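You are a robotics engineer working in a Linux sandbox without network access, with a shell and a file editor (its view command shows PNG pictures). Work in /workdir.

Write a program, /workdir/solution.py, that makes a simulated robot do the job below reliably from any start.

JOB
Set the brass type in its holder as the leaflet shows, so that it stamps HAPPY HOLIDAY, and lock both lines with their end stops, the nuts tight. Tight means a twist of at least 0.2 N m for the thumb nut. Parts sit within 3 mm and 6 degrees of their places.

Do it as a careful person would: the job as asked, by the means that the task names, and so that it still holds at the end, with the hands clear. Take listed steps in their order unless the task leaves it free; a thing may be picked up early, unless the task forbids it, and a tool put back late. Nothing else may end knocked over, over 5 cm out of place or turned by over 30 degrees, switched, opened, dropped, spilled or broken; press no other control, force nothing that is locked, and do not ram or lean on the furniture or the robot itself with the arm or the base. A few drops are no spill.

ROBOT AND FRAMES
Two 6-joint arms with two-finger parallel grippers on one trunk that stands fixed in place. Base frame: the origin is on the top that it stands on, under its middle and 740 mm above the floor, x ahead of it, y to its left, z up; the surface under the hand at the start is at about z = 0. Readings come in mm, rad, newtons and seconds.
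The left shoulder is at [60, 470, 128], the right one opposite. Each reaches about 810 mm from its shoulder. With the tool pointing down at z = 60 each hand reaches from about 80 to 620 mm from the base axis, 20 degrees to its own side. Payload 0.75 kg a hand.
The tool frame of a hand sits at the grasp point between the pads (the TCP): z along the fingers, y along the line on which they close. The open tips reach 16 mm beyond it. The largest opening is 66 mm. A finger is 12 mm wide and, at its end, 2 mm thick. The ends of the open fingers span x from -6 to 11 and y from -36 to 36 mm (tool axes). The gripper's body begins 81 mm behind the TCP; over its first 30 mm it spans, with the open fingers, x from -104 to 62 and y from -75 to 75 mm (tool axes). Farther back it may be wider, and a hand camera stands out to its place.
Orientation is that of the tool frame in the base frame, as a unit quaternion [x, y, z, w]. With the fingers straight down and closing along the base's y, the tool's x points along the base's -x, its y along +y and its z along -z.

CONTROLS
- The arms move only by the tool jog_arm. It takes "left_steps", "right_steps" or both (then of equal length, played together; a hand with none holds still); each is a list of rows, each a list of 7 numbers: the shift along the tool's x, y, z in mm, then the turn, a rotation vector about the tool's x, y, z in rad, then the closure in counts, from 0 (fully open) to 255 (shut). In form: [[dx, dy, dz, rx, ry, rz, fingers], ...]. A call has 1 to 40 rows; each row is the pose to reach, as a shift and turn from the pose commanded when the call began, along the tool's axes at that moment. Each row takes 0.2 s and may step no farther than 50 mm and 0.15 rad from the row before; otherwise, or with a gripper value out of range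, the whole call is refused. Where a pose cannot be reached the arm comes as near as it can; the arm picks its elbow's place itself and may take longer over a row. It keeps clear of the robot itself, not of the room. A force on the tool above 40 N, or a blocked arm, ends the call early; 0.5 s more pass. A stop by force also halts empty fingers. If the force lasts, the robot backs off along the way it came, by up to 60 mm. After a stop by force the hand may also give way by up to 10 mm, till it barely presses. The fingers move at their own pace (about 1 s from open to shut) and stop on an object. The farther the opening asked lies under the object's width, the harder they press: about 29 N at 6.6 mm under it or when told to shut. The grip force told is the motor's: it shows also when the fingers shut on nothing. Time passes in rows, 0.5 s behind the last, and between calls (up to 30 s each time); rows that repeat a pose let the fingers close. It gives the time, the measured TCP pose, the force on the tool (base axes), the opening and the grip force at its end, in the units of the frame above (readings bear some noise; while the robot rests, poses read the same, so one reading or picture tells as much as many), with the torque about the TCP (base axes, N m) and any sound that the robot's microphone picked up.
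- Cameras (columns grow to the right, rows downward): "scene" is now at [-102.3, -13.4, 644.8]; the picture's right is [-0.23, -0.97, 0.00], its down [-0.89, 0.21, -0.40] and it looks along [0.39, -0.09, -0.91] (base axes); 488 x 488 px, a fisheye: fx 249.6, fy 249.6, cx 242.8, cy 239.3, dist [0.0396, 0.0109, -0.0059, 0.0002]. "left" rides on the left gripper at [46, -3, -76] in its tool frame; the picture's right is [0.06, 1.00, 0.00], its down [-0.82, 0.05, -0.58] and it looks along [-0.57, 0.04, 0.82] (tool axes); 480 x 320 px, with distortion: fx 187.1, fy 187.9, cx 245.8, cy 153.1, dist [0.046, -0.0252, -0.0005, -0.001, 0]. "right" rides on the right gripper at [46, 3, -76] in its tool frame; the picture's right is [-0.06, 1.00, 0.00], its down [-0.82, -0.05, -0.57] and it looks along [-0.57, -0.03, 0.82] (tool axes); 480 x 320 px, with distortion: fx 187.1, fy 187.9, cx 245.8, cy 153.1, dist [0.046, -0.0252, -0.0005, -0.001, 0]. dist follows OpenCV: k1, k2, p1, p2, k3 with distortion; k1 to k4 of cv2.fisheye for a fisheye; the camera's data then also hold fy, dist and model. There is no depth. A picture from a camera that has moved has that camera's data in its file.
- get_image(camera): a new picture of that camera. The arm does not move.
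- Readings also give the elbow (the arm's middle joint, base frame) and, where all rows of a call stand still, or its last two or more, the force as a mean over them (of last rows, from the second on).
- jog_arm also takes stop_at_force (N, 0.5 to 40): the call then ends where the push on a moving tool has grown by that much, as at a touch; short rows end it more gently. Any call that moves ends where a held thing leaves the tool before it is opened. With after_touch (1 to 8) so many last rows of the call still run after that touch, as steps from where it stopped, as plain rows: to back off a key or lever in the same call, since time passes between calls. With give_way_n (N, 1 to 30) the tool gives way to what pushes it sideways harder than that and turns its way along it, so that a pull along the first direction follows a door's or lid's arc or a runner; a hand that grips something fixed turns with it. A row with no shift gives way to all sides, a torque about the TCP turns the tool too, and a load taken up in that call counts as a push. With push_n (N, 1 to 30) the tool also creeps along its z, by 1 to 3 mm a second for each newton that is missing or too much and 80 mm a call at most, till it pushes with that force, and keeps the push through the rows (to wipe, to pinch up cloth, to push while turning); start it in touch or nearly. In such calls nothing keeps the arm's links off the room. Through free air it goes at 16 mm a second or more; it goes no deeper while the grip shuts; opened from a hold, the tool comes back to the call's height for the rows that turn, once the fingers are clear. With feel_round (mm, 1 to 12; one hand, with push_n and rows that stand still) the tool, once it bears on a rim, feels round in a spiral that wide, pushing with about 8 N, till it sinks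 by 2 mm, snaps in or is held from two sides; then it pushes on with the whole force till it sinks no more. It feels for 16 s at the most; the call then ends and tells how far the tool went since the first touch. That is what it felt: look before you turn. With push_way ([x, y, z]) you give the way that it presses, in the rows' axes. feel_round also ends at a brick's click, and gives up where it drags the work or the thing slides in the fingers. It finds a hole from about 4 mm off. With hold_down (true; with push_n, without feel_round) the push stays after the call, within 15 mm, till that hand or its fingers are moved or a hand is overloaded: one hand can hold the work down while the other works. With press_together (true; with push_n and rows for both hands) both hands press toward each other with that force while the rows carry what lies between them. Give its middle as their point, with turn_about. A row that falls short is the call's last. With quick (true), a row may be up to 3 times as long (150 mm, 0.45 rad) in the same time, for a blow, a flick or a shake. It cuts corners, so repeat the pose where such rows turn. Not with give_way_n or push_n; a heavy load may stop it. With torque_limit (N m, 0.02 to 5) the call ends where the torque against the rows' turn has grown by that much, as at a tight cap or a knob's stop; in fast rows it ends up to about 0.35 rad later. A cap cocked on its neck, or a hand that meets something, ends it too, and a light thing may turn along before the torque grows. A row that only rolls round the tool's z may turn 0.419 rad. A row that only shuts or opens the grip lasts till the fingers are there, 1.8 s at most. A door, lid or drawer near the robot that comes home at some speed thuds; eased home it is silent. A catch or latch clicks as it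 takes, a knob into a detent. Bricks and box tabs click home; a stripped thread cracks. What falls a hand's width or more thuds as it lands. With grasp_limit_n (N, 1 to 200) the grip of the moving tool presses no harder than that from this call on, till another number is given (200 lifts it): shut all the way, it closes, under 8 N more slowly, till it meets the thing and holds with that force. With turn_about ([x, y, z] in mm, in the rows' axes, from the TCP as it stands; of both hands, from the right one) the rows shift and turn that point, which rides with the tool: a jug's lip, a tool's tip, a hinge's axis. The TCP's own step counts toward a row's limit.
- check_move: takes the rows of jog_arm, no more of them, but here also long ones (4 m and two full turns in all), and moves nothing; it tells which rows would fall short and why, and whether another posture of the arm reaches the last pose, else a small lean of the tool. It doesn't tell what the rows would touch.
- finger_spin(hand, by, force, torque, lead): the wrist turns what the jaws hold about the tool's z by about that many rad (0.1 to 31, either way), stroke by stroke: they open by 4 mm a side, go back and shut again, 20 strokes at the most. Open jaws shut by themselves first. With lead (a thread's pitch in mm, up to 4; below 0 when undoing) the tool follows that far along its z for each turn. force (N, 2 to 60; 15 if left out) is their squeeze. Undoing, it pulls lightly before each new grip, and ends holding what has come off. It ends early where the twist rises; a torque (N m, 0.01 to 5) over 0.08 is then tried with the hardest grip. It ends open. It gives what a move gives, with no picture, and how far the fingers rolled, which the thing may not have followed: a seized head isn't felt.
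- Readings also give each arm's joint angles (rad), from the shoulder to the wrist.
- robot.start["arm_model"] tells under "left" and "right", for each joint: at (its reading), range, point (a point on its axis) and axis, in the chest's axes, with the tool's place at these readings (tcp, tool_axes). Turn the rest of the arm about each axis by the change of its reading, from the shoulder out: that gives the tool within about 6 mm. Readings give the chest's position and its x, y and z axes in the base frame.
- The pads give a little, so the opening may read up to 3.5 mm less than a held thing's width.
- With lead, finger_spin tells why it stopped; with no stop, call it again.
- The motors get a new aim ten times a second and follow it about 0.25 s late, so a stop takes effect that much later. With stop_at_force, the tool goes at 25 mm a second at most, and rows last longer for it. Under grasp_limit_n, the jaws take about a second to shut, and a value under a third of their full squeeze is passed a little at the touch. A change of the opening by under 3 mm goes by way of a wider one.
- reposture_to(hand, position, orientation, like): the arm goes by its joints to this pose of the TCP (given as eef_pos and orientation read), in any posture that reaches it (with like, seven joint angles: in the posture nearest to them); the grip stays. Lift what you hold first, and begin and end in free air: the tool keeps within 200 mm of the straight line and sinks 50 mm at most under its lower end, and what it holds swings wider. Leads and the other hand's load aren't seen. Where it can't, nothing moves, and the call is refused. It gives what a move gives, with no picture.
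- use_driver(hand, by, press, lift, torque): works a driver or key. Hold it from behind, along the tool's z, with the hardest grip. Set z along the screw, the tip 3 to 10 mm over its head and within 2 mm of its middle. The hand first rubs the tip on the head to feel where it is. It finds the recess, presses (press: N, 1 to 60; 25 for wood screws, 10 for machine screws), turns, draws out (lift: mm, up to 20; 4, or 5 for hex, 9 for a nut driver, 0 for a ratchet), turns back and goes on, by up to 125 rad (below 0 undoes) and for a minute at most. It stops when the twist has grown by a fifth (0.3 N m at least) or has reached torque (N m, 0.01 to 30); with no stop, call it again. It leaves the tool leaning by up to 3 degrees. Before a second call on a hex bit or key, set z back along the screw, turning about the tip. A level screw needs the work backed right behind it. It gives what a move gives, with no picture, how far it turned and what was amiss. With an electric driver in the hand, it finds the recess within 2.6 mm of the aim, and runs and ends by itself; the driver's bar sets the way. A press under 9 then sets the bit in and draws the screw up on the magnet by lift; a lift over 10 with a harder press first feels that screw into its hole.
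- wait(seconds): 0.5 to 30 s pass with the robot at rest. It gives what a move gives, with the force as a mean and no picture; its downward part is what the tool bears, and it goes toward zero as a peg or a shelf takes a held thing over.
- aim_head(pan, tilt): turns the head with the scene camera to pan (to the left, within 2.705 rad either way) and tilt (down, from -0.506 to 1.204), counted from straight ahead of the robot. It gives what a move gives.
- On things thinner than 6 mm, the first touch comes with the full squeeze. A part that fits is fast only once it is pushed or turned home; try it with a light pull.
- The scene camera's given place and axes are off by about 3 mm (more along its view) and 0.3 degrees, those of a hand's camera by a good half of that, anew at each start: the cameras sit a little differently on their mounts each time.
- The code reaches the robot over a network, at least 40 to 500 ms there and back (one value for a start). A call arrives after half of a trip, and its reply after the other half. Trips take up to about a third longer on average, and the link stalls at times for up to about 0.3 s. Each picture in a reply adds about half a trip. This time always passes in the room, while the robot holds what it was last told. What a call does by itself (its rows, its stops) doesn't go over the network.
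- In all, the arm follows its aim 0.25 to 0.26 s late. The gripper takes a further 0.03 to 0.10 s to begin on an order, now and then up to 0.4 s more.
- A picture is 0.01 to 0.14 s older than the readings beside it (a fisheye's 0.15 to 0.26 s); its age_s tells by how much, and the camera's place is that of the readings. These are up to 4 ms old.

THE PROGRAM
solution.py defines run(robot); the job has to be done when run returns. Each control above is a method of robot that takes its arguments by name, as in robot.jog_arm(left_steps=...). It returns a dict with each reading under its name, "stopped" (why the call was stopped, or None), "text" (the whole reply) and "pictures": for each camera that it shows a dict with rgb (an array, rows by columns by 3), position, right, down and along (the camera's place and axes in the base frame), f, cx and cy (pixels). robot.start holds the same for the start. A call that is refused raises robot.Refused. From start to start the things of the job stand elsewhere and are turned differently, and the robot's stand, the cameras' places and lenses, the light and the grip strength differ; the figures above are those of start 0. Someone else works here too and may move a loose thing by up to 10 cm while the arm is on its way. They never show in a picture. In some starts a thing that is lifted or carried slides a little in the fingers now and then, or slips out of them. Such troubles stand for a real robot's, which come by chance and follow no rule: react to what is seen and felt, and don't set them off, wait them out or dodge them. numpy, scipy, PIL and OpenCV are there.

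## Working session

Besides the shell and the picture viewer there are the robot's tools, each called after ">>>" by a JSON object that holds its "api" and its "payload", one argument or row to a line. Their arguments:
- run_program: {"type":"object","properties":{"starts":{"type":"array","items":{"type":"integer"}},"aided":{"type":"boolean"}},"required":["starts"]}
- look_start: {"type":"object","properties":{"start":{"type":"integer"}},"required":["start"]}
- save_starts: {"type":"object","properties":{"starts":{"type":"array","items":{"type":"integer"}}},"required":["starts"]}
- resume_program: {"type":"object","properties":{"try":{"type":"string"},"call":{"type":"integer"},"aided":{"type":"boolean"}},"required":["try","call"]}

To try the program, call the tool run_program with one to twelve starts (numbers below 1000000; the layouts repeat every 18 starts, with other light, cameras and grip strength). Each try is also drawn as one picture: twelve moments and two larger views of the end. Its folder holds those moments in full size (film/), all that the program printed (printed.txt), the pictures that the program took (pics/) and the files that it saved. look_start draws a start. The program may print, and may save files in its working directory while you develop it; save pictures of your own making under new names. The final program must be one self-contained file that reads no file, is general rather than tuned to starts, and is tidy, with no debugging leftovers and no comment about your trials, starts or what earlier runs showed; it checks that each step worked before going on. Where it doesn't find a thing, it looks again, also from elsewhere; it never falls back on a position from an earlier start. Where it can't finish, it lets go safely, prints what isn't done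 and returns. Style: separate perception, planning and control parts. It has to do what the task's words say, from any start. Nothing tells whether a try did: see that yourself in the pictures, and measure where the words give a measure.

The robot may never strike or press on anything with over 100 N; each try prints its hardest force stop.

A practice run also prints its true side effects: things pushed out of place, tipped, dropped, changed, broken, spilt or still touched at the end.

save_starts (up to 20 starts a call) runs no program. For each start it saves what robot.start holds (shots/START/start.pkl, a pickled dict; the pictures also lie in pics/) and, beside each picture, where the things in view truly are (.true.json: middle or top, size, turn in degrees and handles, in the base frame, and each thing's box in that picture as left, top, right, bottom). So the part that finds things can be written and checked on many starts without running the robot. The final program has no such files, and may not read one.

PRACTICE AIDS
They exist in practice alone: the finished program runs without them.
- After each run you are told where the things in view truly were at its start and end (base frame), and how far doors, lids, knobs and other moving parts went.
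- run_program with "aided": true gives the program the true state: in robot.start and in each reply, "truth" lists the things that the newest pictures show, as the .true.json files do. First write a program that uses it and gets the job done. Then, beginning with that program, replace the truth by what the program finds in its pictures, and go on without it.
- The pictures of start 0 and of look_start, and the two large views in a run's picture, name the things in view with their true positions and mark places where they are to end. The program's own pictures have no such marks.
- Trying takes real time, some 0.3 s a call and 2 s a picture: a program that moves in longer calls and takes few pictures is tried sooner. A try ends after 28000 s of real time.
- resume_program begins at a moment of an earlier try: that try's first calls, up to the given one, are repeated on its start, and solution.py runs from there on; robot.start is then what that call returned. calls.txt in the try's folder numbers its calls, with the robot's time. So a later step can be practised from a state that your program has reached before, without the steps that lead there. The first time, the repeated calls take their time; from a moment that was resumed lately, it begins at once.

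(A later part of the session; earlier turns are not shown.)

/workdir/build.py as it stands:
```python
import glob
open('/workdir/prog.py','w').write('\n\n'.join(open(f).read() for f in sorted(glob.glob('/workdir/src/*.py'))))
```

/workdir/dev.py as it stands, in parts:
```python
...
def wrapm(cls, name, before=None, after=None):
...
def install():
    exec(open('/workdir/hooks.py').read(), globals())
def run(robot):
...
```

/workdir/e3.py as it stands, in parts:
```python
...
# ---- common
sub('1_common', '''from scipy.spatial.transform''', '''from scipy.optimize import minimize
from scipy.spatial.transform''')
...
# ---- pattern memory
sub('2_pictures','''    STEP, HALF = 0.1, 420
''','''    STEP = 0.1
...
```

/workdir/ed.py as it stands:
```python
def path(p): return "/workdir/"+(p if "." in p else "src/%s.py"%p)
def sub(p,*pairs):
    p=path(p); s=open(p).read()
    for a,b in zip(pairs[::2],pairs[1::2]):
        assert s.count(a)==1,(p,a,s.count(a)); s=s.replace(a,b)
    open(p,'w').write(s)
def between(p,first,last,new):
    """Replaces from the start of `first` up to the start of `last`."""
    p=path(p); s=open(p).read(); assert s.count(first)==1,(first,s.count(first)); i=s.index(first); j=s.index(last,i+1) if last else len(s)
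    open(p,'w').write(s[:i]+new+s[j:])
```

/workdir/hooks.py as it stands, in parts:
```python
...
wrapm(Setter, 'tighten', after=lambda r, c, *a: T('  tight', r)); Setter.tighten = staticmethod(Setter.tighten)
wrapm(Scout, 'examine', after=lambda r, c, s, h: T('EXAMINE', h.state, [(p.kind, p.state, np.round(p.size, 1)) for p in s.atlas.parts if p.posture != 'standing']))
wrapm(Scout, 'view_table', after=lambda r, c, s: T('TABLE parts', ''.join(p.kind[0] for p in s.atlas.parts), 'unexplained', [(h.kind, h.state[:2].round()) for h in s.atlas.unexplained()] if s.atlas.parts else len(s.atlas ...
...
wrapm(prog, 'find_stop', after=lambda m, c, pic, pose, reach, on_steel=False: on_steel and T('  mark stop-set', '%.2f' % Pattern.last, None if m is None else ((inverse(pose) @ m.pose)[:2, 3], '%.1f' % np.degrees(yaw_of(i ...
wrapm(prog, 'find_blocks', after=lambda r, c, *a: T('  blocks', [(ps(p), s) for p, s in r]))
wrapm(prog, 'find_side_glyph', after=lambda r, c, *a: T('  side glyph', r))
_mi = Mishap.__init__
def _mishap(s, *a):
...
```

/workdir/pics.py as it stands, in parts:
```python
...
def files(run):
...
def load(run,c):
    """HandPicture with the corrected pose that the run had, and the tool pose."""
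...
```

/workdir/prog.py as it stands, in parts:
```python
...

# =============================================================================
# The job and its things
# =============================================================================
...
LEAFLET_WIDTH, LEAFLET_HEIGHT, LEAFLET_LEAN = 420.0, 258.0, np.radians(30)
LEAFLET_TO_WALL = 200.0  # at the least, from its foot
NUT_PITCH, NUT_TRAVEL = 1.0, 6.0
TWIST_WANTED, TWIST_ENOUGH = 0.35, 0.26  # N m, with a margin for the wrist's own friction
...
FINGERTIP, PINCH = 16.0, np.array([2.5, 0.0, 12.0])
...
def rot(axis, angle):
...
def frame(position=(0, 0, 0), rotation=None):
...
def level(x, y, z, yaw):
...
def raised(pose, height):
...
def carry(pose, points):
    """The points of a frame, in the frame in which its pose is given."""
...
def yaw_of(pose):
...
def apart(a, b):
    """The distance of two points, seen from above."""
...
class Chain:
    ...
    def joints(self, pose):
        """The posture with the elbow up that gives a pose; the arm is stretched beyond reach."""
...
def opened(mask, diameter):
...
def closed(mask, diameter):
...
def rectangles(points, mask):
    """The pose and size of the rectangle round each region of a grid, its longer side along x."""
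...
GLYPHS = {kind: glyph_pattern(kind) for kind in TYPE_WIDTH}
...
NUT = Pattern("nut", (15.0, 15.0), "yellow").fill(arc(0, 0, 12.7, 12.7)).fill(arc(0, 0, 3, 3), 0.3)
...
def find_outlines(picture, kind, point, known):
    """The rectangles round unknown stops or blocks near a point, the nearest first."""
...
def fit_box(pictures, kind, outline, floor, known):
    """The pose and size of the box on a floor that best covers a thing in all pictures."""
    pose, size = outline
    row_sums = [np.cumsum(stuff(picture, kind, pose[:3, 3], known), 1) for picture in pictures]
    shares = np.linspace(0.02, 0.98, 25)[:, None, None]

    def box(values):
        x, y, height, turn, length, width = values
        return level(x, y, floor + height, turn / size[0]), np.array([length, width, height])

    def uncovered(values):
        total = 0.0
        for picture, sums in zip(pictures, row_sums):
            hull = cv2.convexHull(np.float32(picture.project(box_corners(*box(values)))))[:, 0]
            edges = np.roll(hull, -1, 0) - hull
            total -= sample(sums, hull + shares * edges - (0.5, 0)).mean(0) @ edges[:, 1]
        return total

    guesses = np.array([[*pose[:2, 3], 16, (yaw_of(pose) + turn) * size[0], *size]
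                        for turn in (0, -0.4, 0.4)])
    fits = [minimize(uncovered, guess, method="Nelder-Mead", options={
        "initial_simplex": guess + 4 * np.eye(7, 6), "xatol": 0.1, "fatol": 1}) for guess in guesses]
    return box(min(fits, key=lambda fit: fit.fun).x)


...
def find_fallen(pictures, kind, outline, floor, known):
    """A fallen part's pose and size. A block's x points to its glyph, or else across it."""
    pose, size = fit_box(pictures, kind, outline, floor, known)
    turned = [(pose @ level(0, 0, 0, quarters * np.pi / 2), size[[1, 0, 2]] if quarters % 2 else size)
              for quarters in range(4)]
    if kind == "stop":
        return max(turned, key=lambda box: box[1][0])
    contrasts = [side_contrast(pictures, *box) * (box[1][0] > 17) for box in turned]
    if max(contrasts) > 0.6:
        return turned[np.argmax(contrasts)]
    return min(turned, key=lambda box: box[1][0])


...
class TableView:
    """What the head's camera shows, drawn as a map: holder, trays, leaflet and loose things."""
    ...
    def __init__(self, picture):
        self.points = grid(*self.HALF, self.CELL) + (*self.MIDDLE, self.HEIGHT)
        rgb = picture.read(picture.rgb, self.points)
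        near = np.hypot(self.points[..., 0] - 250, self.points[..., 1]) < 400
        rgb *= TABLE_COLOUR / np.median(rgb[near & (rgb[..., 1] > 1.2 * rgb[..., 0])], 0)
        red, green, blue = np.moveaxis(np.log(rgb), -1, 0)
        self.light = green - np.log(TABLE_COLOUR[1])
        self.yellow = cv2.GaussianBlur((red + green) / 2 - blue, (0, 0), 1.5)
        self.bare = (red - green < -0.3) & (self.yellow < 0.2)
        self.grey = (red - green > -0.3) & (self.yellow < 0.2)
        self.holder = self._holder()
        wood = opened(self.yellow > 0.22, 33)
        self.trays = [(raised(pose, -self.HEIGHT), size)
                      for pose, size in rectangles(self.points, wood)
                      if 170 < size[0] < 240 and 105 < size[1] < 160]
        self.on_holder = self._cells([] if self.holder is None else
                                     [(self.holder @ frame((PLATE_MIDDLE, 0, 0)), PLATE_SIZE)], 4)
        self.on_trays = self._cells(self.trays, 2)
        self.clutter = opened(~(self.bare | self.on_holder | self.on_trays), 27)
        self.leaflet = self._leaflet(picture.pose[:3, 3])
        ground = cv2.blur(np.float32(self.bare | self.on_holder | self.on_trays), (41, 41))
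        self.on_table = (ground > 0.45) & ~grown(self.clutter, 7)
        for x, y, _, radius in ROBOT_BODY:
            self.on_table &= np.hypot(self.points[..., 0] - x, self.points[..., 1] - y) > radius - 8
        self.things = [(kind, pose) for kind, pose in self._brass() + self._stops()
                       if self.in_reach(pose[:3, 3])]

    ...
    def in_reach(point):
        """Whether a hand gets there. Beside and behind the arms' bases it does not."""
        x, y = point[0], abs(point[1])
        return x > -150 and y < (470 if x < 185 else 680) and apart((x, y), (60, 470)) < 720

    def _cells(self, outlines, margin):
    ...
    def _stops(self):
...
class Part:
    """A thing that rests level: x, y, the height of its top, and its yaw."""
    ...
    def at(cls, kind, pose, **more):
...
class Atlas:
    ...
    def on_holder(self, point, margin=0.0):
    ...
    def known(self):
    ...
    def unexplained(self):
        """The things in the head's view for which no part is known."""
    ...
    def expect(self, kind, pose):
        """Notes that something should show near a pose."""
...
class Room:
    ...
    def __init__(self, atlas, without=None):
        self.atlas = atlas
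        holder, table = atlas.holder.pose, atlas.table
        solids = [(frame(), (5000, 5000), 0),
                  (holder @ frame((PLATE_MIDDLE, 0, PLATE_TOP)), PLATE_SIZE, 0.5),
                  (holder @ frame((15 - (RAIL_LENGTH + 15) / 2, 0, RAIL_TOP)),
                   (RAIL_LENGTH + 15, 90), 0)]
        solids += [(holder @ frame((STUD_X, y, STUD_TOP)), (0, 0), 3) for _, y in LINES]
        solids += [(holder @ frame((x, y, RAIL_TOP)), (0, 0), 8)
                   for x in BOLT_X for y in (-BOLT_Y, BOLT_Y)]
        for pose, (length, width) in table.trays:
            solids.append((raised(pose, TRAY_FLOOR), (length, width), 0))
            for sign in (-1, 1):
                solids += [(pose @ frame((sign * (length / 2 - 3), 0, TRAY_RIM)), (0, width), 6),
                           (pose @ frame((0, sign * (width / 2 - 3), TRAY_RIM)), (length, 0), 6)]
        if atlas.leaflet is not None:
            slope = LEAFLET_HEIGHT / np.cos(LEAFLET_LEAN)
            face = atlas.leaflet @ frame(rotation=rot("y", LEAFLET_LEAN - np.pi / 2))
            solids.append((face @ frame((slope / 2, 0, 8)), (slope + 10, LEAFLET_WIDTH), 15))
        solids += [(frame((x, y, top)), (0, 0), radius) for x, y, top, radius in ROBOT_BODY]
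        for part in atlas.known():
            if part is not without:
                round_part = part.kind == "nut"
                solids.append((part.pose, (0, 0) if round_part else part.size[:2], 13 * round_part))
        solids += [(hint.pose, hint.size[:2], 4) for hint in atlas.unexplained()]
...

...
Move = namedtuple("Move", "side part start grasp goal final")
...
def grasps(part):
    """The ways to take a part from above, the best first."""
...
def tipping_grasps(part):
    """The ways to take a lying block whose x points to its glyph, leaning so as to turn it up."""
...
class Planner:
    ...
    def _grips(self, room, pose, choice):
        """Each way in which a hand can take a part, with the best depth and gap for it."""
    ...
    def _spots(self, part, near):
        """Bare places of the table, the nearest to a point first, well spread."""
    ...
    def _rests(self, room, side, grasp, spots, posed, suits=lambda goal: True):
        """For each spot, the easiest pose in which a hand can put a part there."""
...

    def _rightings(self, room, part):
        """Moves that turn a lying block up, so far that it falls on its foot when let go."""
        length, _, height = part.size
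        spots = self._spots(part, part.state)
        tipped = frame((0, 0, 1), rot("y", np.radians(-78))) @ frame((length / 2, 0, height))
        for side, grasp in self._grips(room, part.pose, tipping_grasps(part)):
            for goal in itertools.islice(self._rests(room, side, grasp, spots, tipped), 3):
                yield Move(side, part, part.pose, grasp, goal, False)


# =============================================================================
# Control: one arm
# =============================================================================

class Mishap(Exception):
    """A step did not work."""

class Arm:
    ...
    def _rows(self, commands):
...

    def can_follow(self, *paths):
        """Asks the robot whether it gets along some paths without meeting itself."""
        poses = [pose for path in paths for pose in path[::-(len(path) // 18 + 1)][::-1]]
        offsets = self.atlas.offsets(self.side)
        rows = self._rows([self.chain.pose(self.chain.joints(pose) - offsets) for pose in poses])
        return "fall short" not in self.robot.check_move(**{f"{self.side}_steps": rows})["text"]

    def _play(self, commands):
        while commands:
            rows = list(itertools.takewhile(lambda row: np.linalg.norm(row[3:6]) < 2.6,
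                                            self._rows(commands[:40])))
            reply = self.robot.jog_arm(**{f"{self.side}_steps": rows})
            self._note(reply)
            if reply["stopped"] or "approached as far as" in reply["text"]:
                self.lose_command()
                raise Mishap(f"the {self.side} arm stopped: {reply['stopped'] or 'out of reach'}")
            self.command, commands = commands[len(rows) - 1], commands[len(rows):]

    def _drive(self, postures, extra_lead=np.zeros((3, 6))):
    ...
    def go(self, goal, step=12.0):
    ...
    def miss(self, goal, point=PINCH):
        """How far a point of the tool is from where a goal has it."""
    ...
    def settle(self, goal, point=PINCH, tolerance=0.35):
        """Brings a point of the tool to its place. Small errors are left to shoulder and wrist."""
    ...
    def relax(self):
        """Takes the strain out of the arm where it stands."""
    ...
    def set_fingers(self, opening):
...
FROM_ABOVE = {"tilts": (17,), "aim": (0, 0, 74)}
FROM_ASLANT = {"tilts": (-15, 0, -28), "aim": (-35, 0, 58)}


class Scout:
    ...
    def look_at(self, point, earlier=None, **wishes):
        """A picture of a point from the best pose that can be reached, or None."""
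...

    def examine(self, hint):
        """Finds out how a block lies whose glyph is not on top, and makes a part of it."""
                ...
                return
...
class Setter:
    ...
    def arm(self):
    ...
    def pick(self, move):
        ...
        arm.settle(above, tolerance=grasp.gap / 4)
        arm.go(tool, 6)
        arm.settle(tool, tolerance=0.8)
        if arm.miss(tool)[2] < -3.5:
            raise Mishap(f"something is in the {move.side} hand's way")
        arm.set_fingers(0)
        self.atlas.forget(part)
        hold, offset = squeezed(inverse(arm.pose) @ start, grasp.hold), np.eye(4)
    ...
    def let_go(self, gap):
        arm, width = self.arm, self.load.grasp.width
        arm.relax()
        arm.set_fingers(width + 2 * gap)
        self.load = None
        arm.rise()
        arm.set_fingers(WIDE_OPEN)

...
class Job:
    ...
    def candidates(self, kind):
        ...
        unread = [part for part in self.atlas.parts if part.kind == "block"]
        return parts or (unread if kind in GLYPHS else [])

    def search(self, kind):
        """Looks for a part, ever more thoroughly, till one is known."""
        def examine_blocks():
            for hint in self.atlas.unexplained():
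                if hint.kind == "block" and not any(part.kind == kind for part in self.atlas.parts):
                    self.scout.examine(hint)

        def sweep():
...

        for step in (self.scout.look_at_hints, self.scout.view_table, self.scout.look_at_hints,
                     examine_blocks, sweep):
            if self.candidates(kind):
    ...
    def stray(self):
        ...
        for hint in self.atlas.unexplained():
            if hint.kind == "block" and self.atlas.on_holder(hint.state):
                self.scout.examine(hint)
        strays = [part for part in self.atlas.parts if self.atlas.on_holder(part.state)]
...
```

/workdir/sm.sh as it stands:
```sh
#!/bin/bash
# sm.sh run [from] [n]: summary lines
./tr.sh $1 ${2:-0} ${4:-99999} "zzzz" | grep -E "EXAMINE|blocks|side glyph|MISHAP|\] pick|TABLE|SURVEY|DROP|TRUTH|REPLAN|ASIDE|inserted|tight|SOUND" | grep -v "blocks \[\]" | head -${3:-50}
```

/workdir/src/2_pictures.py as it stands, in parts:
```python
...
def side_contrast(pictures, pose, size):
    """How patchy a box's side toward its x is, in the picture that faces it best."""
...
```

View /workdir/v/a.png

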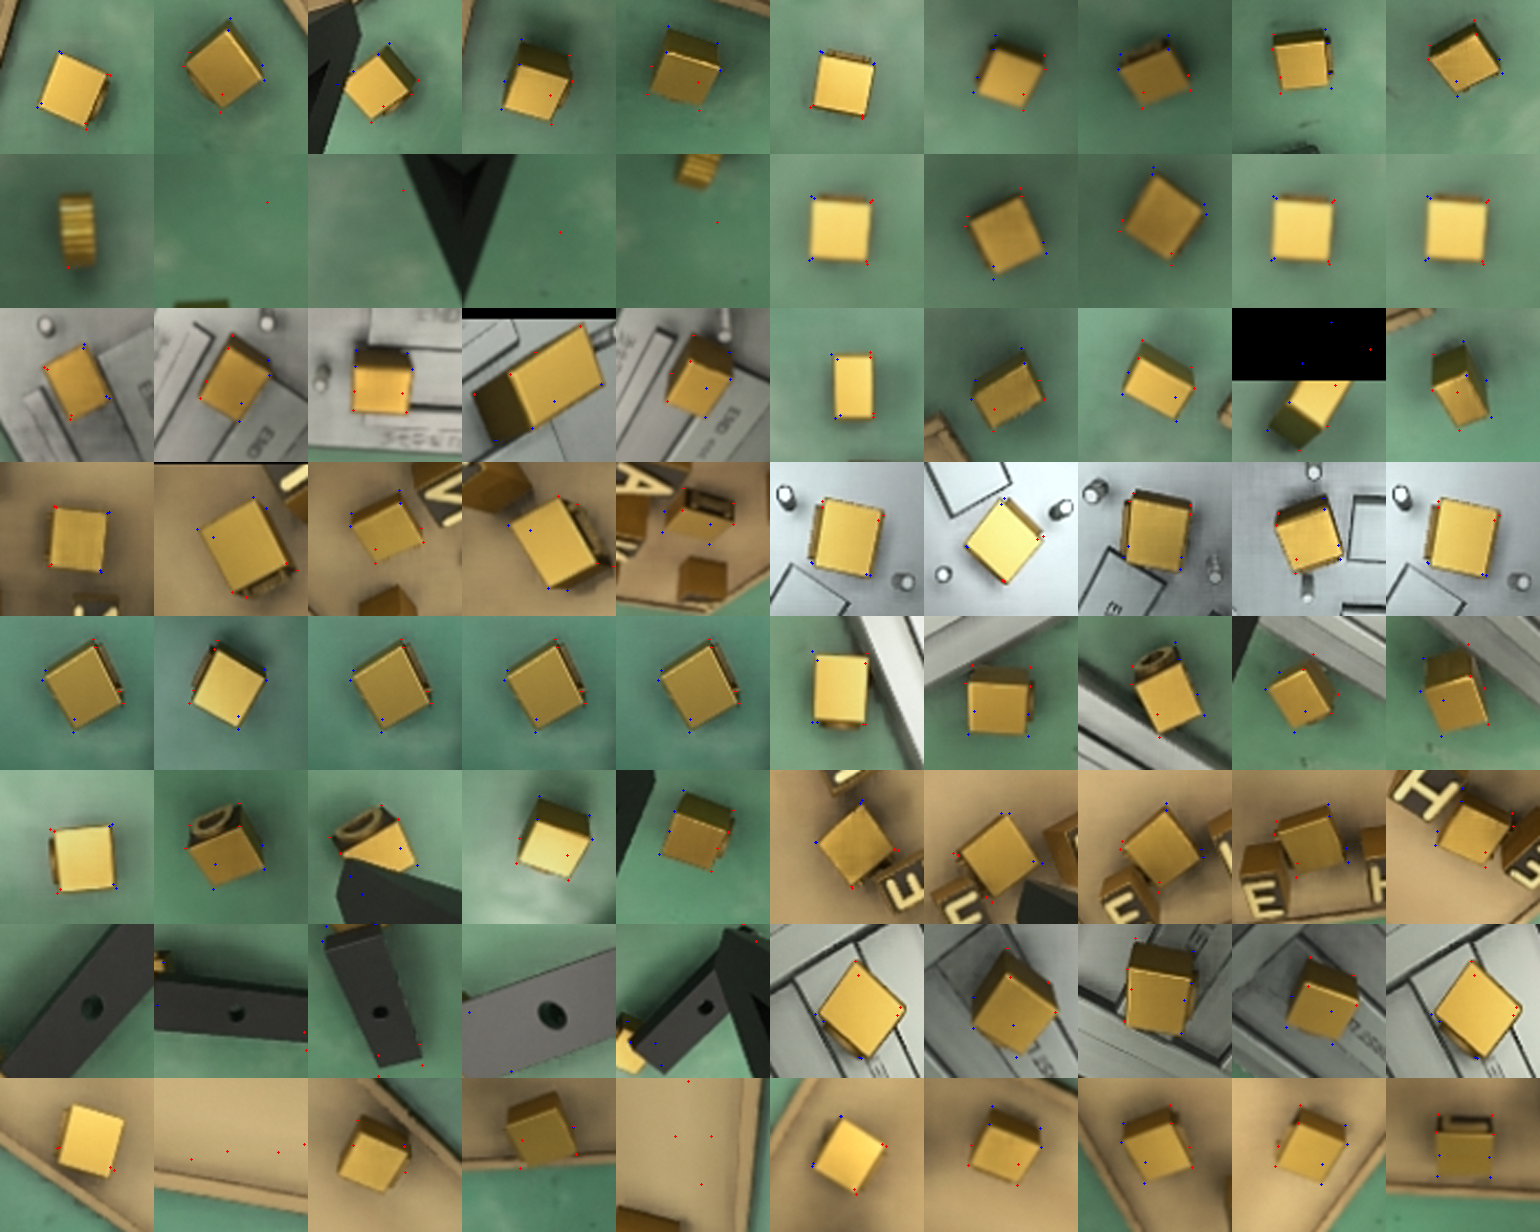

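```bash
cd /workdir && cat > e4.py <<'E'
from ed import *
sub('2_pictures','''    if max(contrasts) > 0.6:
''','''    if max(contrasts) > (0.6 if size[2] > 20 else 0.0):
''','''    fits = [minimize(uncovered, guess, method="Nelder-Mead", options={
        "initial_simplex": guess + 4 * np.eye(7, 6), "xatol": 0.1, "fatol": 1}) for guess in guesses]
''','''    fits = [minimize(uncovered, guess, method="Nelder-Mead",
                     options={"initial_simplex": guess + 4 * np.eye(7, 6), "xatol": 0.1, "fatol": 1})
            for guess in guesses]
''','''    turned = [(pose @ level(0, 0, 0, quarters * np.pi / 2), size[[1, 0, 2]] if quarters % 2 else size)
              for quarters in range(4)]
''','''    turned = [(pose @ level(0, 0, 0, quarters * np.pi / 2), size[[quarters % 2, 1 - quarters % 2, 2]])
              for quarters in range(4)]
''')
# ---- table: bystanders, stops on edge
sub('3_table','''        ground = cv2.blur(''','''        self.bystanders = [(pose, size) for pose, size in rectangles(self.points, self.clutter)
                           if size[0] < 280 and pose[0, 3] > 400]
        ground = cv2.blur(''')
sub('5_plan','''            solids.append((face @ frame((slope / 2, 0, 8)), (slope + 10, LEAFLET_WIDTH), 15))
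''','''            solids.append((face @ frame((slope / 2, 0, 8)), (slope + 10, LEAFLET_WIDTH), 15))
            wall = atlas.leaflet[0, 3] + LEAFLET_TO_WALL
            solids.append((frame((wall + 500, 0, 1000)), (1000, 5000), 0))
        solids += [(raised(pose, BYSTANDER_HEIGHT), size, 5) for pose, size in table.bystanders]
''')
sub('1_common','''NUT_PITCH, NUT''','''BYSTANDER_HEIGHT = 100.0
NUT_PITCH, NUT''')
between('5_plan','    def _rightings(',None,'''    def _rightings(self, room, part):
        """Moves that turn a lying block up, so far that it falls on its foot when let go.

        A stop is only put on a bare spot.
        """
        length, _, height = part.size
        spots = self._spots(part, part.state)
        choice, posed = grasps(part), frame((0, 0, height))
        if part.kind == "block":
            choice = tipping_grasps(part)
            posed = (frame((0, 0, max(1, 9 - length / 2)), rot("y", np.radians(-80)))
                     @ frame((length / 2, 0, height)))
        for side, grasp in self._grips(room, part.pose, choice):
            for goal in itertools.islice(self._rests(room, side, grasp, spots, posed), 3):
                yield Move(side, part, part.pose, grasp, goal, False)
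''')
# ---- arm
between('6_arm','    def can_follow(','    def _play(','''    def can_follow(self, *paths):
        """Asks the robot whether it gets along paths that pass its body without meeting itself."""
        poses = [pose for path in paths for pose in path[::-(len(path) // 18 + 1)][::-1]]
        if all(pose[2, 3] > 200 or min(apart(pose[:3, 3], body) for body in
                                       ((0, 0), self.chain.shoulder)) > 260 for pose in poses):
            return True
        offsets = self.atlas.offsets(self.side)
        rows = self._rows([self.chain.pose(self.chain.joints(pose) - offsets) for pose in poses])
        last = np.zeros(3)
        for row in rows:
            turn = np.array(row[3:6])
            other_way_round = turn * (1 - 2 * np.pi / max(np.linalg.norm(turn), 1e-9))
            last = min(turn, other_way_round, key=lambda turn: np.linalg.norm(turn - last))
            row[3:6] = last.tolist()
        rows = list(itertools.takewhile(lambda row: np.linalg.norm(row[3:6]) < 5.3, rows))
        return "fall short" not in self.robot.check_move(**{f"{self.side}_steps": rows})["text"]

''')
# ---- scout
sub('7_job','''FROM_ASLANT = {"tilts": (-15, 0, -28), "aim": (-35, 0, 58)}
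''','''FROM_ASLANT = [{"tilts": (tilt,), "aim": (x, 0, z)}
               for tilt, x, z in ((-34, 20, 34), (-24, -8, 44), (-12, -40, 47), (0, -76, 42))]
''')
between('7_job','    def examine(self','# =============================================================================\n# Control: taking','''    def look_aslant(self, point, yaw):
        """A picture of the side of a thing that faces away from a yaw, or None."""
        yaws = np.degrees(yaw) + np.array([0, -25, 25])
        pictures = (self.look_at(point, yaws=yaws, **stance) for stance in FROM_ASLANT)
        return next(filter(None, pictures), None)

    def examine(self, hint):
        """Finds out from all sides how a thing lies that is not on its foot, and notes the part."""
        floor = self.atlas.ground(hint.state)[0]
        point = np.r_[hint.state[:2], floor + 15]
        picture = (self.look_at(point, hint.views, **FROM_ABOVE)
                   or self.look_at(point, hint.views))
        if hint not in self.atlas.unexplained():
            return
        outlines = find_outlines(picture, hint.kind, point, self.atlas.known()) if picture else []
        if not outlines:
            self.atlas.hints.remove(hint)
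            return
        pose = outlines[0][0]
        hint.state[:2] = pose[:2, 3]
        pictures = [self.look_aslant(pose[:3, 3] - (0, 0, 5), yaw_of(pose) + turn)
                    for turn in np.arange(4) * np.pi / 2]
        if hint not in self.atlas.unexplained():
            return
        pose, size = find_fallen([picture, *filter(None, pictures)], hint.kind, outlines[0],
                                 self.atlas.ground(hint.state)[0], self.atlas.known())
        if size.min() > 6:
            hint.state[:2] = pose[:2, 3]
            self.atlas.parts.append(Part.at(hint.kind, pose, size=size, posture="lying"))
        else:
            self.atlas.hints.remove(hint)

    def look_for_strays(self, point):
        """Looks down on a place for things that the head's camera has not told apart."""
        picture = self.look_at(point, **FROM_ABOVE)
        for kind in ("block", "stop") if picture else ():
            for pose, _ in find_outlines(picture, kind, point, self.atlas.known()):
                if all(apart(pose[:3, 3], hint.state) > 20 for hint in self.atlas.unexplained()):
                    self.atlas.expect(kind, pose)


''')
sub('7_job','''        arm.go(tool, 6)
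        arm.settle(tool, tolerance=0.8)
        if arm.miss(tool)[2] < -3.5:
            raise Mishap(f"something is in the {move.side} hand's way")
''','''        arm.go(tool, 6)
        if arm.miss(tool)[2] > -5.0:
            arm.settle(tool, tolerance=0.8)
        if arm.miss(tool)[2] < -3.5:
            raise Mishap(f"something is in the {move.side} hand's way")
''','''        arm, width = self.arm, self.load.grasp.width
        arm.relax()
        arm.set_fingers(width + 2 * gap)
        self.load = None
''','''        """Lets go of the held part and rises. A stop that stands on its edge is pushed over."""
        arm, (_, part, grasp, _) = self.arm, self.load
        arm.relax()
        arm.set_fingers(grasp.width + 2 * gap)
        self.load = None
        if part.kind == "stop" and grasp.width < 15:
            at_its_top = raised(arm.pose, 16 - carry(arm.pose, (0, 0, FINGERTIP))[2])
            arm.go(at_its_top)
            arm.go(at_its_top @ frame((0, gap + 17, 0)), 4)
''','''        return parts or (unread if kind in GLYPHS else [])
''','''        return parts or (unread if kind != "stop" else [])
''','''        def examine_blocks():
            for hint in self.atlas.unexplained():
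                if hint.kind == "block" and not any(part.kind == kind for part in self.atlas.parts):
                    self.scout.examine(hint)
''','''        def examine_fallen():
            for hint in self.atlas.unexplained():
                if (hint.kind == "stop") == (kind == "stop") and not self.candidates(kind):
                    self.scout.examine(hint)
''','''                examine_blocks()

''','''                examine_fallen()

''','''                     examine_blocks, sweep):''','''                     examine_fallen, sweep):''',
'''            if hint.kind == "block" and self.atlas.on_holder(hint.state):
''','''            if self.atlas.on_holder(hint.state):
''')
E
python3 e4.py && python3 build.py && cat > t34.py <<'E'
import sys,pickle
from prog import *
import pics
np.set_printoptions(suppress=True,linewidth=200,precision=0)
for s,c0,pt in ((4,260,(179,64)),(8,480,(425,372)),(0,0,(0,0)),(9,0,(0,0)),(13,0,(0,0))):
    run='016_start%d'%s
    c=[c for c,f in sorted(pics.files(run).items()) if 'scene' in f and c>c0][0]
    t=TableView(pics.load(run,c))
    print(s,c,[(p[:2,3],z) for p,z in t.bystanders],[p[:2,3] for k,p in t.things if k=='stop'])
    if c0:
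        i,j=int((pt[1]+800)/2),int((pt[0]+200)/2)
        np.set_printoptions(precision=1); print((t.light[i-12:i+13:2,j-12:j+13:2]*10).round().astype(int)); print(t.grey[i-12:i+13:2,j-12:j+13:2].astype(int)); np.set_printoptions(precision=0)
E
python3 t34.py
```

```text
4 266 [(array([643., 692.]), array([227., 178.])), (array([ 663., -439.]), array([133.,  96.])), (array([ 642., -775.]), array([174.,  52.]))] [array([234., 277.])]
[[-1 -1  0  0  0  0 -1 -1 -1 -1 -1 -1 -1]
 [-1 -1 -1 -1 -1 -1 -1 -1 -1 -1 -1 -1 -1]
 [-1 -1 -1 -1 -1 -1 -1 -1 -2 -2 -2 -2 -1]
 [-1 -1 -1 -1 -2 -2 -2 -2 -2 -2 -2 -2 -1]
 [-3 -3 -3 -3 -3 -2 -2 -2 -3 -3 -2 -2 -2]
 [-6 -7 -6 -6 -6 -6 -6 -6 -7 -7 -7 -6 -6]
 [-6 -6 -6 -7 -7 -7 -7 -7 -7 -7 -7 -7 -7]
 [-5 -5 -5 -5 -5 -6 -5 -5 -5 -5 -5 -5 -5]
 [-1 -1 -1 -1 -2 -2 -2 -2 -2 -2 -2 -2 -1]
 [-1 -1 -1 -1 -1 -1  0  0 -1 -1 -1 -1  0]
 [ 0 -1  0  0  0  0  0  0  0  0  0  0  0]
 [ 0  0  0  0  0  0  0  0  0  0  0  0  0]
 [ 0  0  0  0  0  0  0  0  0  0  0  0  0]]
[[0 0 0 0 0 0 0 0 0 0 0 0 0]
 [0 0 0 0 0 0 0 0 0 0 0 0 0]
 [0 0 0 0 0 0 0 0 0 0 0 0 0]
 [0 0 0 0 0 0 0 0 0 0 0 0 0]
 [0 0 0 0 0 0 0 0 0 0 0 0 0]
 [1 1 1 1 1 0 0 0 0 0 0 0 0]
 [1 1 1 1 1 1 1 1 1 1 1 1 1]
 [0 1 1 1 1 1 1 0 0 0 0 0 0]
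 [0 0 0 0 0 0 0 0 0 0 0 0 0]
 [0 0 0 0 0 0 0 0 0 0 0 0 0]
 [0 0 0 0 0 0 0 0 0 0 0 0 0]
 [0 0 0 0 0 0 0 0 0 0 0 0 0]
 [0 0 0 0 0 0 0 0 0 0 0 0 0]]
8 492 [(array([591., 593.]), array([229., 174.])), (array([ 608., -527.]), array([128.,  94.]))] [array([105., 188.])]
[[ -2  -2  -1  -1  -2  -2  -2  -2  -2  -2  -2  -2  -2]
 [ -2  -2  -2  -2  -2  -2  -2  -2  -2  -2  -2  -2  -2]
 [ -2  -2  -2  -2  -2  -2  -2  -2  -2  -2  -2  -2  -3]
 [ -2  -2  -2  -2  -3  -3  -3  -4  -4  -4  -4  -6  -6]
 [ -2  -3  -3  -3  -4  -5  -6  -8  -9 -10 -11 -12 -13]
 [ -4  -5  -6  -7  -9 -10 -11 -12 -13 -14 -15 -14 -14]
 [ -9 -10 -12 -14 -13 -14 -14 -13 -14 -14 -14 -13 -12]
 [-14 -14 -14 -14 -14 -14 -13 -12 -12 -12 -11 -11 -10]
 [-14 -13 -13 -13 -13 -12 -11 -11 -10 -10 -10  -9  -8]
 [-12 -11 -11 -11 -10 -10  -9  -9  -8  -8  -7  -6  -5]
 [-10  -9  -9  -9  -8  -8  -7  -6  -5  -4  -3  -2  -2]
 [ -7  -8  -7  -6  -4  -4  -3  -2  -2  -2  -1  -1  -1]
 [ -1  -2  -3  -2  -1  -1  -1   0  -1  -1  -1  -1  -1]]
[[0 0 0 0 0 0 0 0 0 0 0 0 0]
 [0 0 0 0 0 0 0 0 0 0 0 0 0]
 [0 0 0 0 0 0 0 0 0 0 0 0 0]
 [0 0 0 0 0 0 0 0 0 0 0 0 0]
 [0 0 0 0 0 0 0 0 0 0 0 0 0]
 [0 0 0 0 0 0 0 0 0 0 0 0 0]
 [0 0 0 0 0 0 0 0 0 0 0 0 1]
 [0 0 0 0 0 0 1 1 1 1 1 1 1]
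 [0 0 1 1 1 1 1 1 0 0 0 0 0]
 [0 1 1 1 1 1 0 0 0 0 0 0 0]
 [0 0 0 0 0 0 0 0 0 0 0 0 0]
 [0 0 0 0 0 0 0 0 0 0 0 0 0]
 [0 0 0 0 0 0 0 0 0 0 0 0 0]]
0 9 [(array([546., 588.]), array([228., 172.])), (array([ 558., -532.]), array([127.,  93.]))] [array([ -48., -103.]), array([-43.,  94.])]
9 9 [(array([685., 695.]), array([224., 177.])), (array([ 690., -767.]), array([174.,  68.])), (array([ 710., -425.]), array([129.,  91.]))] [array([ 575., -566.]), array([261.,  39.]), array([183., 311.])]
13 9 [(array([645., 597.]), array([230., 177.])), (array([ 659., -526.]), array([134.,  95.]))] [array([195., 180.]), array([226.,  -7.])]
```

```bash
cd /workdir && cat > e5.py <<'E'
from ed import *
between('3_table','    def _stops(self):','    def bare_spots','''    def _stops(self):
        """Dark bars. One that stands on its edge mirrors the table and is not grey."""
        found = []
        for tint, limit in ((self.grey, -0.55), (self.grey, -0.4), (self.grey, -0.25),
                            (self.yellow < 0.2, -0.75), (self.yellow < 0.2, -0.4)):
            dark = tint & (self.light < np.where(self.on_holder, -0.6, limit))
            dark = opened(closed(dark & self.on_table, 5), 5 if tint is not self.grey else 7)
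            for pose, size in rectangles(self.points, dark):
                if (56 < size[0] < 90 and 10 < size[1] < 40
                        and all(apart(pose[:3, 3], other[:3, 3]) > 20 for other in found)):
                    found.append(pose)
        return [("stop", pose) for pose in found]

''')
E
python3 e5.py; python3 build.py; cat > t35.py <<'E'
import sys,pickle,glob,os
from prog import *
import pics
np.set_printoptions(suppress=True,linewidth=200,precision=0)
for run in sorted(os.path.basename(r) for r in glob.glob('runs/01[46]_start*')):
    cs=[c for c,f in sorted(pics.files(run).items()) if 'scene' in f]
    out=[]
    for c in cs[:1]+cs[1:][-1:]:
        t=TableView(pics.load(run,c)); out.append(' '.join('(%.0f,%.0f)'%tuple(p[:2,3]) for k,p in t.things if k=='stop'))
    print(run,' | '.join(out))
E
python3 t35.py
```

```text
014_start0 (-49,-103) (-42,94) | (-49,-103) (-43,94)
014_start1 (248,-2) (153,204) | (248,-3) (153,203)
014_start12 (131,-87) (229,58) | (-48,407)
014_start2 (150,132) (279,-63) (162,467) | (150,132) (279,-63)
014_start3 (217,9) (181,64) | (299,170)
014_start4 (171,158) (233,277) (-91,418) | (171,157) (234,277)
014_start5 (179,1) (208,136) | (-102,422)
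014_start7 (294,111) (205,-32) (-45,408) | (587,-627) (294,111) (205,-32) (-44,408) (29,370) (158,426)
016_start0 (-48,-103) (-43,94) | (-48,-102) (-43,95)
016_start10 (263,-1) (247,-146) | (197,140) (246,-146)
016_start11 (191,110) (120,15) (-98,423) (152,-425) | (-98,422) (-91,-418)
016_start13 (195,180) (226,-7) (-67,414) (154,-424) | (198,186) (226,-6)
016_start3 (216,9) (181,64) | (221,158) (181,64)
016_start4 (171,157) (234,278) (-92,418) | (234,277) (-101,419) (179,64)
016_start6 (204,287) (190,-186) (-90,-418) (-92,420) | (588,-655) (102,183) (189,-187) (-90,-418) (-91,419)
016_start7 (299,111) (205,-32) (-43,408) | (299,111) (128,237) (35,370) (-40,407)
016_start8 (179,26) (105,188) | (105,188) (427,375)
016_start9 (575,-566) (261,39) (183,311) | (573,-568) (183,311) (122,185)
```

```bash
cd /workdir && cat > e6.py <<'E'
from ed import *
sub('3_table','''        return x > -150 and y < (470 if x < 185 else 680) and apart((x, y), (60, 470)) < 720
''','''        widest = 380 if x < 0 else 470 if x < 185 else 680
        return x > -150 and y < widest and 130 < apart((x, y), (60, 470)) < 720
''')
sub('hooks.py','''wrapm(prog, 'find_blocks', after=lambda r, c, *a: T('  blocks', [(ps(p), s) for p, s in r]))
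wrapm(prog, 'find_side_glyph', after=lambda r, c, *a: T('  side glyph', r))
''','''wrapm(prog, 'find_outlines', after=lambda r, c, pic, kind, *a: T('  blocks', [(kind, ps(p), s.round()) for p, s in r]))
def _fallen(r, c, *a):
    pose, size = r
    T('  FALLEN', len(a[0]), ps(pose), size.round(1), np.round([side_contrast(a[0], pose @ level(0, 0, 0, q * np.pi / 2), size[[1, 0, 2]] if q % 2 else size) for q in range(4)], 2))
    pickle.dump(([(np.uint8(p.rgb - 4), {k: v for k, v in vars(p).items() if k not in ('rgb', 'channel')}) for p in a[0]], a[1:]), open('fallen_%d.pkl' % R.n, 'wb'))
wrapm(prog, 'find_fallen', after=_fallen)
''','''T('EXAMINE', h.state, [(p.kind, p.state, np.round(p.size, 1)) for p in s.atlas.parts if p.posture != 'standing'])''','''T('EXAMINE', h.state)''')
E
python3 e6.py; python3 build.py; sed -i 's/side glyph/FALLEN/' sm.sh; echo 2400 > cap.txt; python3 t24.py | tail -5
```

```text
('left', 0, array([[ -0.,   1.,   0., 120.],
       [ -1.,  -0.,   0., -80.],
       [  0.,   0.,   1.,  18.],
       [  0.,   0.,   0.,   1.]]))
61
```

>>> {"api": "run_program", "payload": {
  "starts": [0,4,8,9,10],
  "aided": true
}}

```text
start 0: the program ran to its end; ended at 1376 s after 392 calls; force stops 0; side effects: none; picture: runs/017_start0/film.png
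truly, at the start (base frame, mm): brass star type middle [408.0, -264.0, 12.0], turned -48.0 degrees; brass type letter h middle [292.0, 277.0, 17.0], turned -44.0 degrees; brass type letter a middle [207.0, -121.0, 17.0], turned -91.0 degrees; brass type letter p middle [259.0, 367.0, 17.0], turned -12.0 degrees; brass type letter p middle [370.0, 155.0, 12.0], turned -92.0 degrees; brass type letter y middle [206.0, -217.0, 17.0], turned -91.0 degrees; brass star type middle [207.0, 469.0, 12.0], turned 166.0 degrees; brass type letter h middle [132.0, 325.0, 12.0], turned 146.0 degrees; brass type letter o middle [368.0, -116.0, 12.0], turned 147.0 degrees; brass type letter l middle [371.0, 74.0, 12.0], turned -29.0 degrees; brass type letter i middle [20.0, -237.0, 12.0], turned 15.0 degrees; brass type letter d middle [143.0, 19.0, 12.0], turned -94.0 degrees; brass type letter a middle [263.0, -122.0, 17.0], turned -91.0 degrees; brass type letter y middle [262.0, -218.0, 17.0], turned -91.0 degrees; end stop middle [-48.0, 94.0, 5.0], turned 48.0 degrees; end stop middle [-53.0, -105.0, 5.0], turned 21.0 degrees
truly, at the end (base frame, mm): brass star type middle [408.0, -264.0, 12.0], turned -48.0 degrees; brass type letter h middle [292.0, 277.0, 17.0], turned -44.0 degrees; brass type letter a middle [207.0, -121.0, 17.0], turned -91.0 degrees; brass type letter p middle [259.0, 367.0, 17.0], turned -12.0 degrees; brass type letter p middle [370.0, 155.0, 12.0], turned -92.0 degrees; brass type letter y middle [203.0, -218.0, 17.0], turned -94.0 degrees; brass star type middle [207.0, 469.0, 12.0], turned 166.0 degrees; brass type letter h middle [132.0, 325.0, 12.0], turned 146.0 degrees; brass type letter o middle [227.0, -237.0, 16.0], turned 96.0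 degrees; brass type letter l middle [371.0, 74.0, 12.0], turned -29.0 degrees; brass type letter i middle [526.0, -459.0, 5.0], turned -102.0 degrees; brass type letter d middle [248.0, 66.0, 24.0], turned -165.0 degrees; brass type letter a middle [263.0, -122.0, 17.0], turned -91.0 degrees; brass type letter y middle [278.0, -218.0, 17.0], turned -72.0 degrees; end stop middle [-48.0, 94.0, 5.0], turned 48.0 degrees; end stop middle [-53.0, -105.0, 5.0], turned 21.0 degrees
ValueError: The truth value of an array with more than one element is ambiguous. Use a.any() or a.all()
calls 392 sim 1376 real 1465

start 4: the program ran to its end; ended at 781 s after 226 calls; force stops 0; side effects: none; picture: runs/017_start4/film.png
truly, at the start (base frame, mm): brass star type middle [434.0, 103.0, 12.0], turned 145.0 degrees; brass type letter h middle [372.0, 403.0, 17.0], turned -99.0 degrees; brass type letter a middle [359.0, -34.0, 17.0], turned -113.0 degrees; brass type letter p middle [94.0, 293.0, 12.0], turned 157.0 degrees; brass type letter p middle [470.0, 148.0, 12.0], turned 168.0 degrees; brass type letter y middle [322.0, -122.0, 17.0], turned -113.0 degrees; brass star type middle [333.0, 597.0, 12.0], turned 6.0 degrees; brass type letter h middle [331.0, 507.0, 17.0], turned -99.0 degrees; brass type letter o middle [436.0, -173.0, 9.0], turned 155.0 degrees; brass type letter l middle [439.0, 253.0, 12.0], turned 18.0 degrees; brass type letter i middle [235.0, 102.0, 12.0], turned -144.0 degrees; brass type letter d middle [154.0, 326.0, 12.0], turned 95.0 degrees; brass type letter a middle [411.0, -55.0, 17.0], turned -113.0 degrees; brass type letter y middle [373.0, -144.0, 17.0], turned -113.0 degrees; end stop middle [234.0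, 278.0, 5.0], turned -87.0 degrees; end stop middle [172.0, 158.0, 5.0], turned -63.0 degrees
truly, at the end (base frame, mm): brass star type middle [434.0, 103.0, 12.0], turned 145.0 degrees; brass type letter h middle [372.0, 403.0, 17.0], turned -99.0 degrees; brass type letter a middle [359.0, -34.0, 17.0], turned -113.0 degrees; brass type letter p middle [94.0, 293.0, 12.0], turned 157.0 degrees; brass type letter p middle [470.0, 148.0, 12.0], turned 168.0 degrees; brass type letter y middle [322.0, -122.0, 17.0], turned -113.0 degrees; brass star type middle [333.0, 597.0, 12.0], turned 6.0 degrees; brass type letter h middle [331.0, 507.0, 17.0], turned -99.0 degrees; brass type letter o middle [436.0, -173.0, 9.0], turned 155.0 degrees; brass type letter l middle [403.0, 284.0, 7.0], turned 174.0 degrees; brass type letter i middle [431.0, 447.0, 5.0], turned 76.0 degrees; brass type letter d middle [350.0, 491.0, 17.0], turned 118.0 degrees; brass type letter a middle [411.0, -55.0, 17.0], turned -113.0 degrees; brass type letter y middle [373.0, -144.0, 17.0], turned -113.0 degrees; end stop middle [234.0, 278.0, 5.0], turned -87.0 degrees; end stop middle [446.0, 362.0, 5.0], turned -123.0 degrees
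ValueError: The truth value of an array with more than one element is ambiguous. Use a.any() or a.all()
calls 226 sim 780 real 851

start 8: the program ran to its end; ended at 924 s after 282 calls; force stops 0; side effects: none; picture: runs/017_start8/film.png
truly, at the start (base frame, mm): brass star type middle [361.0, -109.0, 12.0], turned -127.0 degrees; brass type letter h middle [271.0, 306.0, 17.0], turned -89.0 degrees; brass type letter a middle [236.0, -139.0, 17.0], turned -95.0 degrees; brass type letter p middle [56.0, 284.0, 12.0], turned 74.0 degrees; brass type letter p middle [317.0, 199.0, 12.0], turned 78.0 degrees; brass type letter y middle [227.0, -235.0, 17.0], turned -95.0 degrees; brass star type middle [188.0, 477.0, 12.0], turned -117.0 degrees; brass type letter h middle [244.0, 401.0, 17.0], turned -179.0 degrees; brass type letter o middle [350.0, -14.0, 12.0], turned 156.0 degrees; brass type letter l middle [163.0, 86.0, 12.0], turned -145.0 degrees; brass type letter i middle [137.0, -108.0, 12.0], turned -166.0 degrees; brass type letter d middle [394.0, 289.0, 12.0], turned 60.0 degrees; brass type letter a middle [292.0, -144.0, 17.0], turned -95.0 degrees; brass type letter y middle [283.0, -240.0, 17.0], turned -95.0 degrees; end stop middle [104.0, 186.0, 5.0], turned 101.0 degrees; end stop middle [178.0, 22.0, 5.0], turned -94.0 degrees
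truly, at the end (base frame, mm): brass star type middle [361.0, -109.0, 12.0], turned -127.0 degrees; brass type letter h middle [271.0, 306.0, 17.0], turned -89.0 degrees; brass type letter a middle [236.0, -139.0, 17.0], turned -95.0 degrees; brass type letter p middle [56.0, 284.0, 12.0], turned 74.0 degrees; brass type letter p middle [317.0, 199.0, 12.0], turned 78.0 degrees; brass type letter y middle [225.0, -234.0, 17.0], turned -92.0 degrees; brass star type middle [188.0, 477.0, 12.0], turned -117.0 degrees; brass type letter h middle [244.0, 401.0, 17.0], turned -179.0 degrees; brass type letter o middle [380.0, -24.0, 9.0], turned -51.0 degrees; brass type letter l middle [163.0, 86.0, 12.0], turned -145.0 degrees; brass type letter i middle [248.0, -235.0, 10.0], turned -93.0 degrees; brass type letter d middle [357.0, -10.0, 9.0], turned -117.0 degrees; brass type letter a middle [292.0, -144.0, 17.0], turned -95.0 degrees; brass type letter y middle [283.0, -240.0, 17.0], turned -93.0 degrees; end stop middle [383.0, 218.0, 5.0], turned -70.0 degrees; end stop middle [178.0, 22.0, 5.0], turned -94.0 degrees
ValueError: The truth value of an array with more than one element is ambiguous. Use a.any() or a.all()
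calls 282 sim 924 real 991

start 9: the program ran to its end; ended at 817 s after 277 calls; force stops 0; side effects: none; picture: runs/017_start9/film.png
truly, at the start (base frame, mm): brass star type middle [487.0, -43.0, 12.0], turned 159.0 degrees; brass type letter h middle [377.0, 395.0, 17.0], turned -88.0 degrees; brass type letter a middle [342.0, -43.0, 17.0], turned -90.0 degrees; brass type letter p middle [212.0, 598.0, 12.0], turned -119.0 degrees; brass type letter p middle [562.0, 395.0, 12.0], turned -84.0 degrees; brass type letter y middle [342.0, -139.0, 17.0], turned -90.0 degrees; brass star type middle [468.0, 590.0, 12.0], turned -21.0 degrees; brass type letter h middle [317.0, 488.0, 17.0], turned -88.0 degrees; brass type letter o middle [451.0, 28.0, 12.0], turned 4.0 degrees; brass type letter l middle [487.0, 235.0, 12.0], turned 109.0 degrees; brass type letter i middle [135.0, 55.0, 12.0], turned 164.0 degrees; brass type letter d middle [454.0, 320.0, 12.0], turned 98.0 degrees; brass type letter a middle [398.0, -43.0, 17.0], turned -90.0 degrees; brass type letter y middle [398.0, -139.0, 17.0], turned -90.0 degrees; end stop middle [186.0, 306.0, 5.0], turned 50.0 degrees; end stop middle [263.0, 32.0, 5.0], turned -67.0 degrees
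truly, at the end (base frame, mm): brass star type middle [487.0, -43.0, 12.0], turned 159.0 degrees; brass type letter h middle [377.0, 395.0, 17.0], turned -88.0 degrees; brass type letter a middle [342.0, -43.0, 17.0], turned -90.0 degrees; brass type letter p middle [212.0, 598.0, 12.0], turned -119.0 degrees; brass type letter y middle [342.0, -139.0, 17.0], turned -90.0 degrees; brass star type middle [468.0, 590.0, 12.0], turned -21.0 degrees; brass type letter h middle [317.0, 488.0, 17.0], turned -88.0 degrees; brass type letter o middle [497.0, 198.0, 9.0], turned 108.0 degrees; brass type letter l middle [113.0, 158.0, 7.0], turned -169.0 degrees; brass type letter i middle [365.0, 371.0, 17.0], turned 69.0 degrees; brass type letter d middle [100.0, 89.0, 9.0], turned 89.0 degrees; brass type letter a middle [398.0, -43.0, 17.0], turned -90.0 degrees; brass type letter y middle [398.0, -139.0, 17.0], turned -90.0 degrees; end stop middle [186.0, 306.0, 5.0], turned 50.0 degrees; end stop middle [123.0, 181.0, 11.0], turned -10.0 degrees; thumb nut middle [260.0, 314.0, 6.0], turned 164.0 degrees
ValueError: The truth value of an array with more than one element is ambiguous. Use a.any() or a.all()
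calls 277 sim 817 real 888

start 10: the program ran to its end; ended at 841 s after 259 calls; force stops 0; side effects: none; picture: runs/017_start10/film.png
truly, at the start (base frame, mm): brass star type middle [471.0, -28.0, 12.0], turned -131.0 degrees; brass type letter h middle [398.0, 241.0, 17.0], turned -90.0 degrees; brass type letter a middle [391.0, -177.0, 17.0], turned -97.0 degrees; brass type letter p middle [254.0, 288.0, 12.0], turned 102.0 degrees; brass type letter p middle [498.0, 268.0, 12.0], turned 171.0 degrees; brass type letter y middle [379.0, -272.0, 17.0], turned -97.0 degrees; brass star type middle [526.0, 433.0, 12.0], turned -123.0 degrees; brass type letter h middle [330.0, 325.0, 17.0], turned 168.0 degrees; brass type letter o middle [344.0, -397.0, 12.0], turned -80.0 degrees; brass type letter l middle [476.0, 208.0, 12.0], turned 168.0 degrees; brass type letter i middle [170.0, -329.0, 12.0], turned 179.0 degrees; brass type letter d middle [220.0, 67.0, 12.0], turned -51.0 degrees; brass type letter a middle [447.0, -184.0, 17.0], turned -97.0 degrees; brass type letter y middle [435.0, -279.0, 17.0], turned -97.0 degrees; end stop middle [265.0, -2.0, 5.0], turned 75.0 degrees; end stop middle [250.0, -148.0, 5.0], turned -100.0 degrees
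truly, at the end (base frame, mm): brass star type middle [471.0, -28.0, 12.0], turned -131.0 degrees; brass type letter h middle [398.0, 241.0, 17.0], turned -90.0 degrees; brass type letter a middle [391.0, -177.0, 17.0], turned -97.0 degrees; brass type letter p middle [254.0, 288.0, 12.0], turned 102.0 degrees; brass type letter p middle [498.0, 268.0, 12.0], turned 171.0 degrees; brass type letter y middle [379.0, -272.0, 17.0], turned -97.0 degrees; brass star type middle [526.0, 433.0, 12.0], turned -123.0 degrees; brass type letter h middle [330.0, 325.0, 17.0], turned 168.0 degrees; brass type letter o middle [354.0, -268.0, 17.0], turned -7.0 degrees; brass type letter i middle [45.0, -163.0, 5.0], turned 19.0 degrees; brass type letter d middle [122.0, -58.0, 12.0], turned 149.0 degrees; brass type letter a middle [447.0, -184.0, 17.0], turned -97.0 degrees; brass type letter y middle [435.0, -279.0, 17.0], turned -97.0 degrees; end stop middle [222.0, -40.0, 5.0], turned -127.0 degrees; end stop middle [250.0, -148.0, 5.0], turned -100.0 degrees; thumb nut middle [302.0, -177.0, 13.0], turned -157.0 degrees
ValueError: The truth value of an array with more than one element is ambiguous. Use a.any() or a.all()
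calls 259 sim 840 real 895
```

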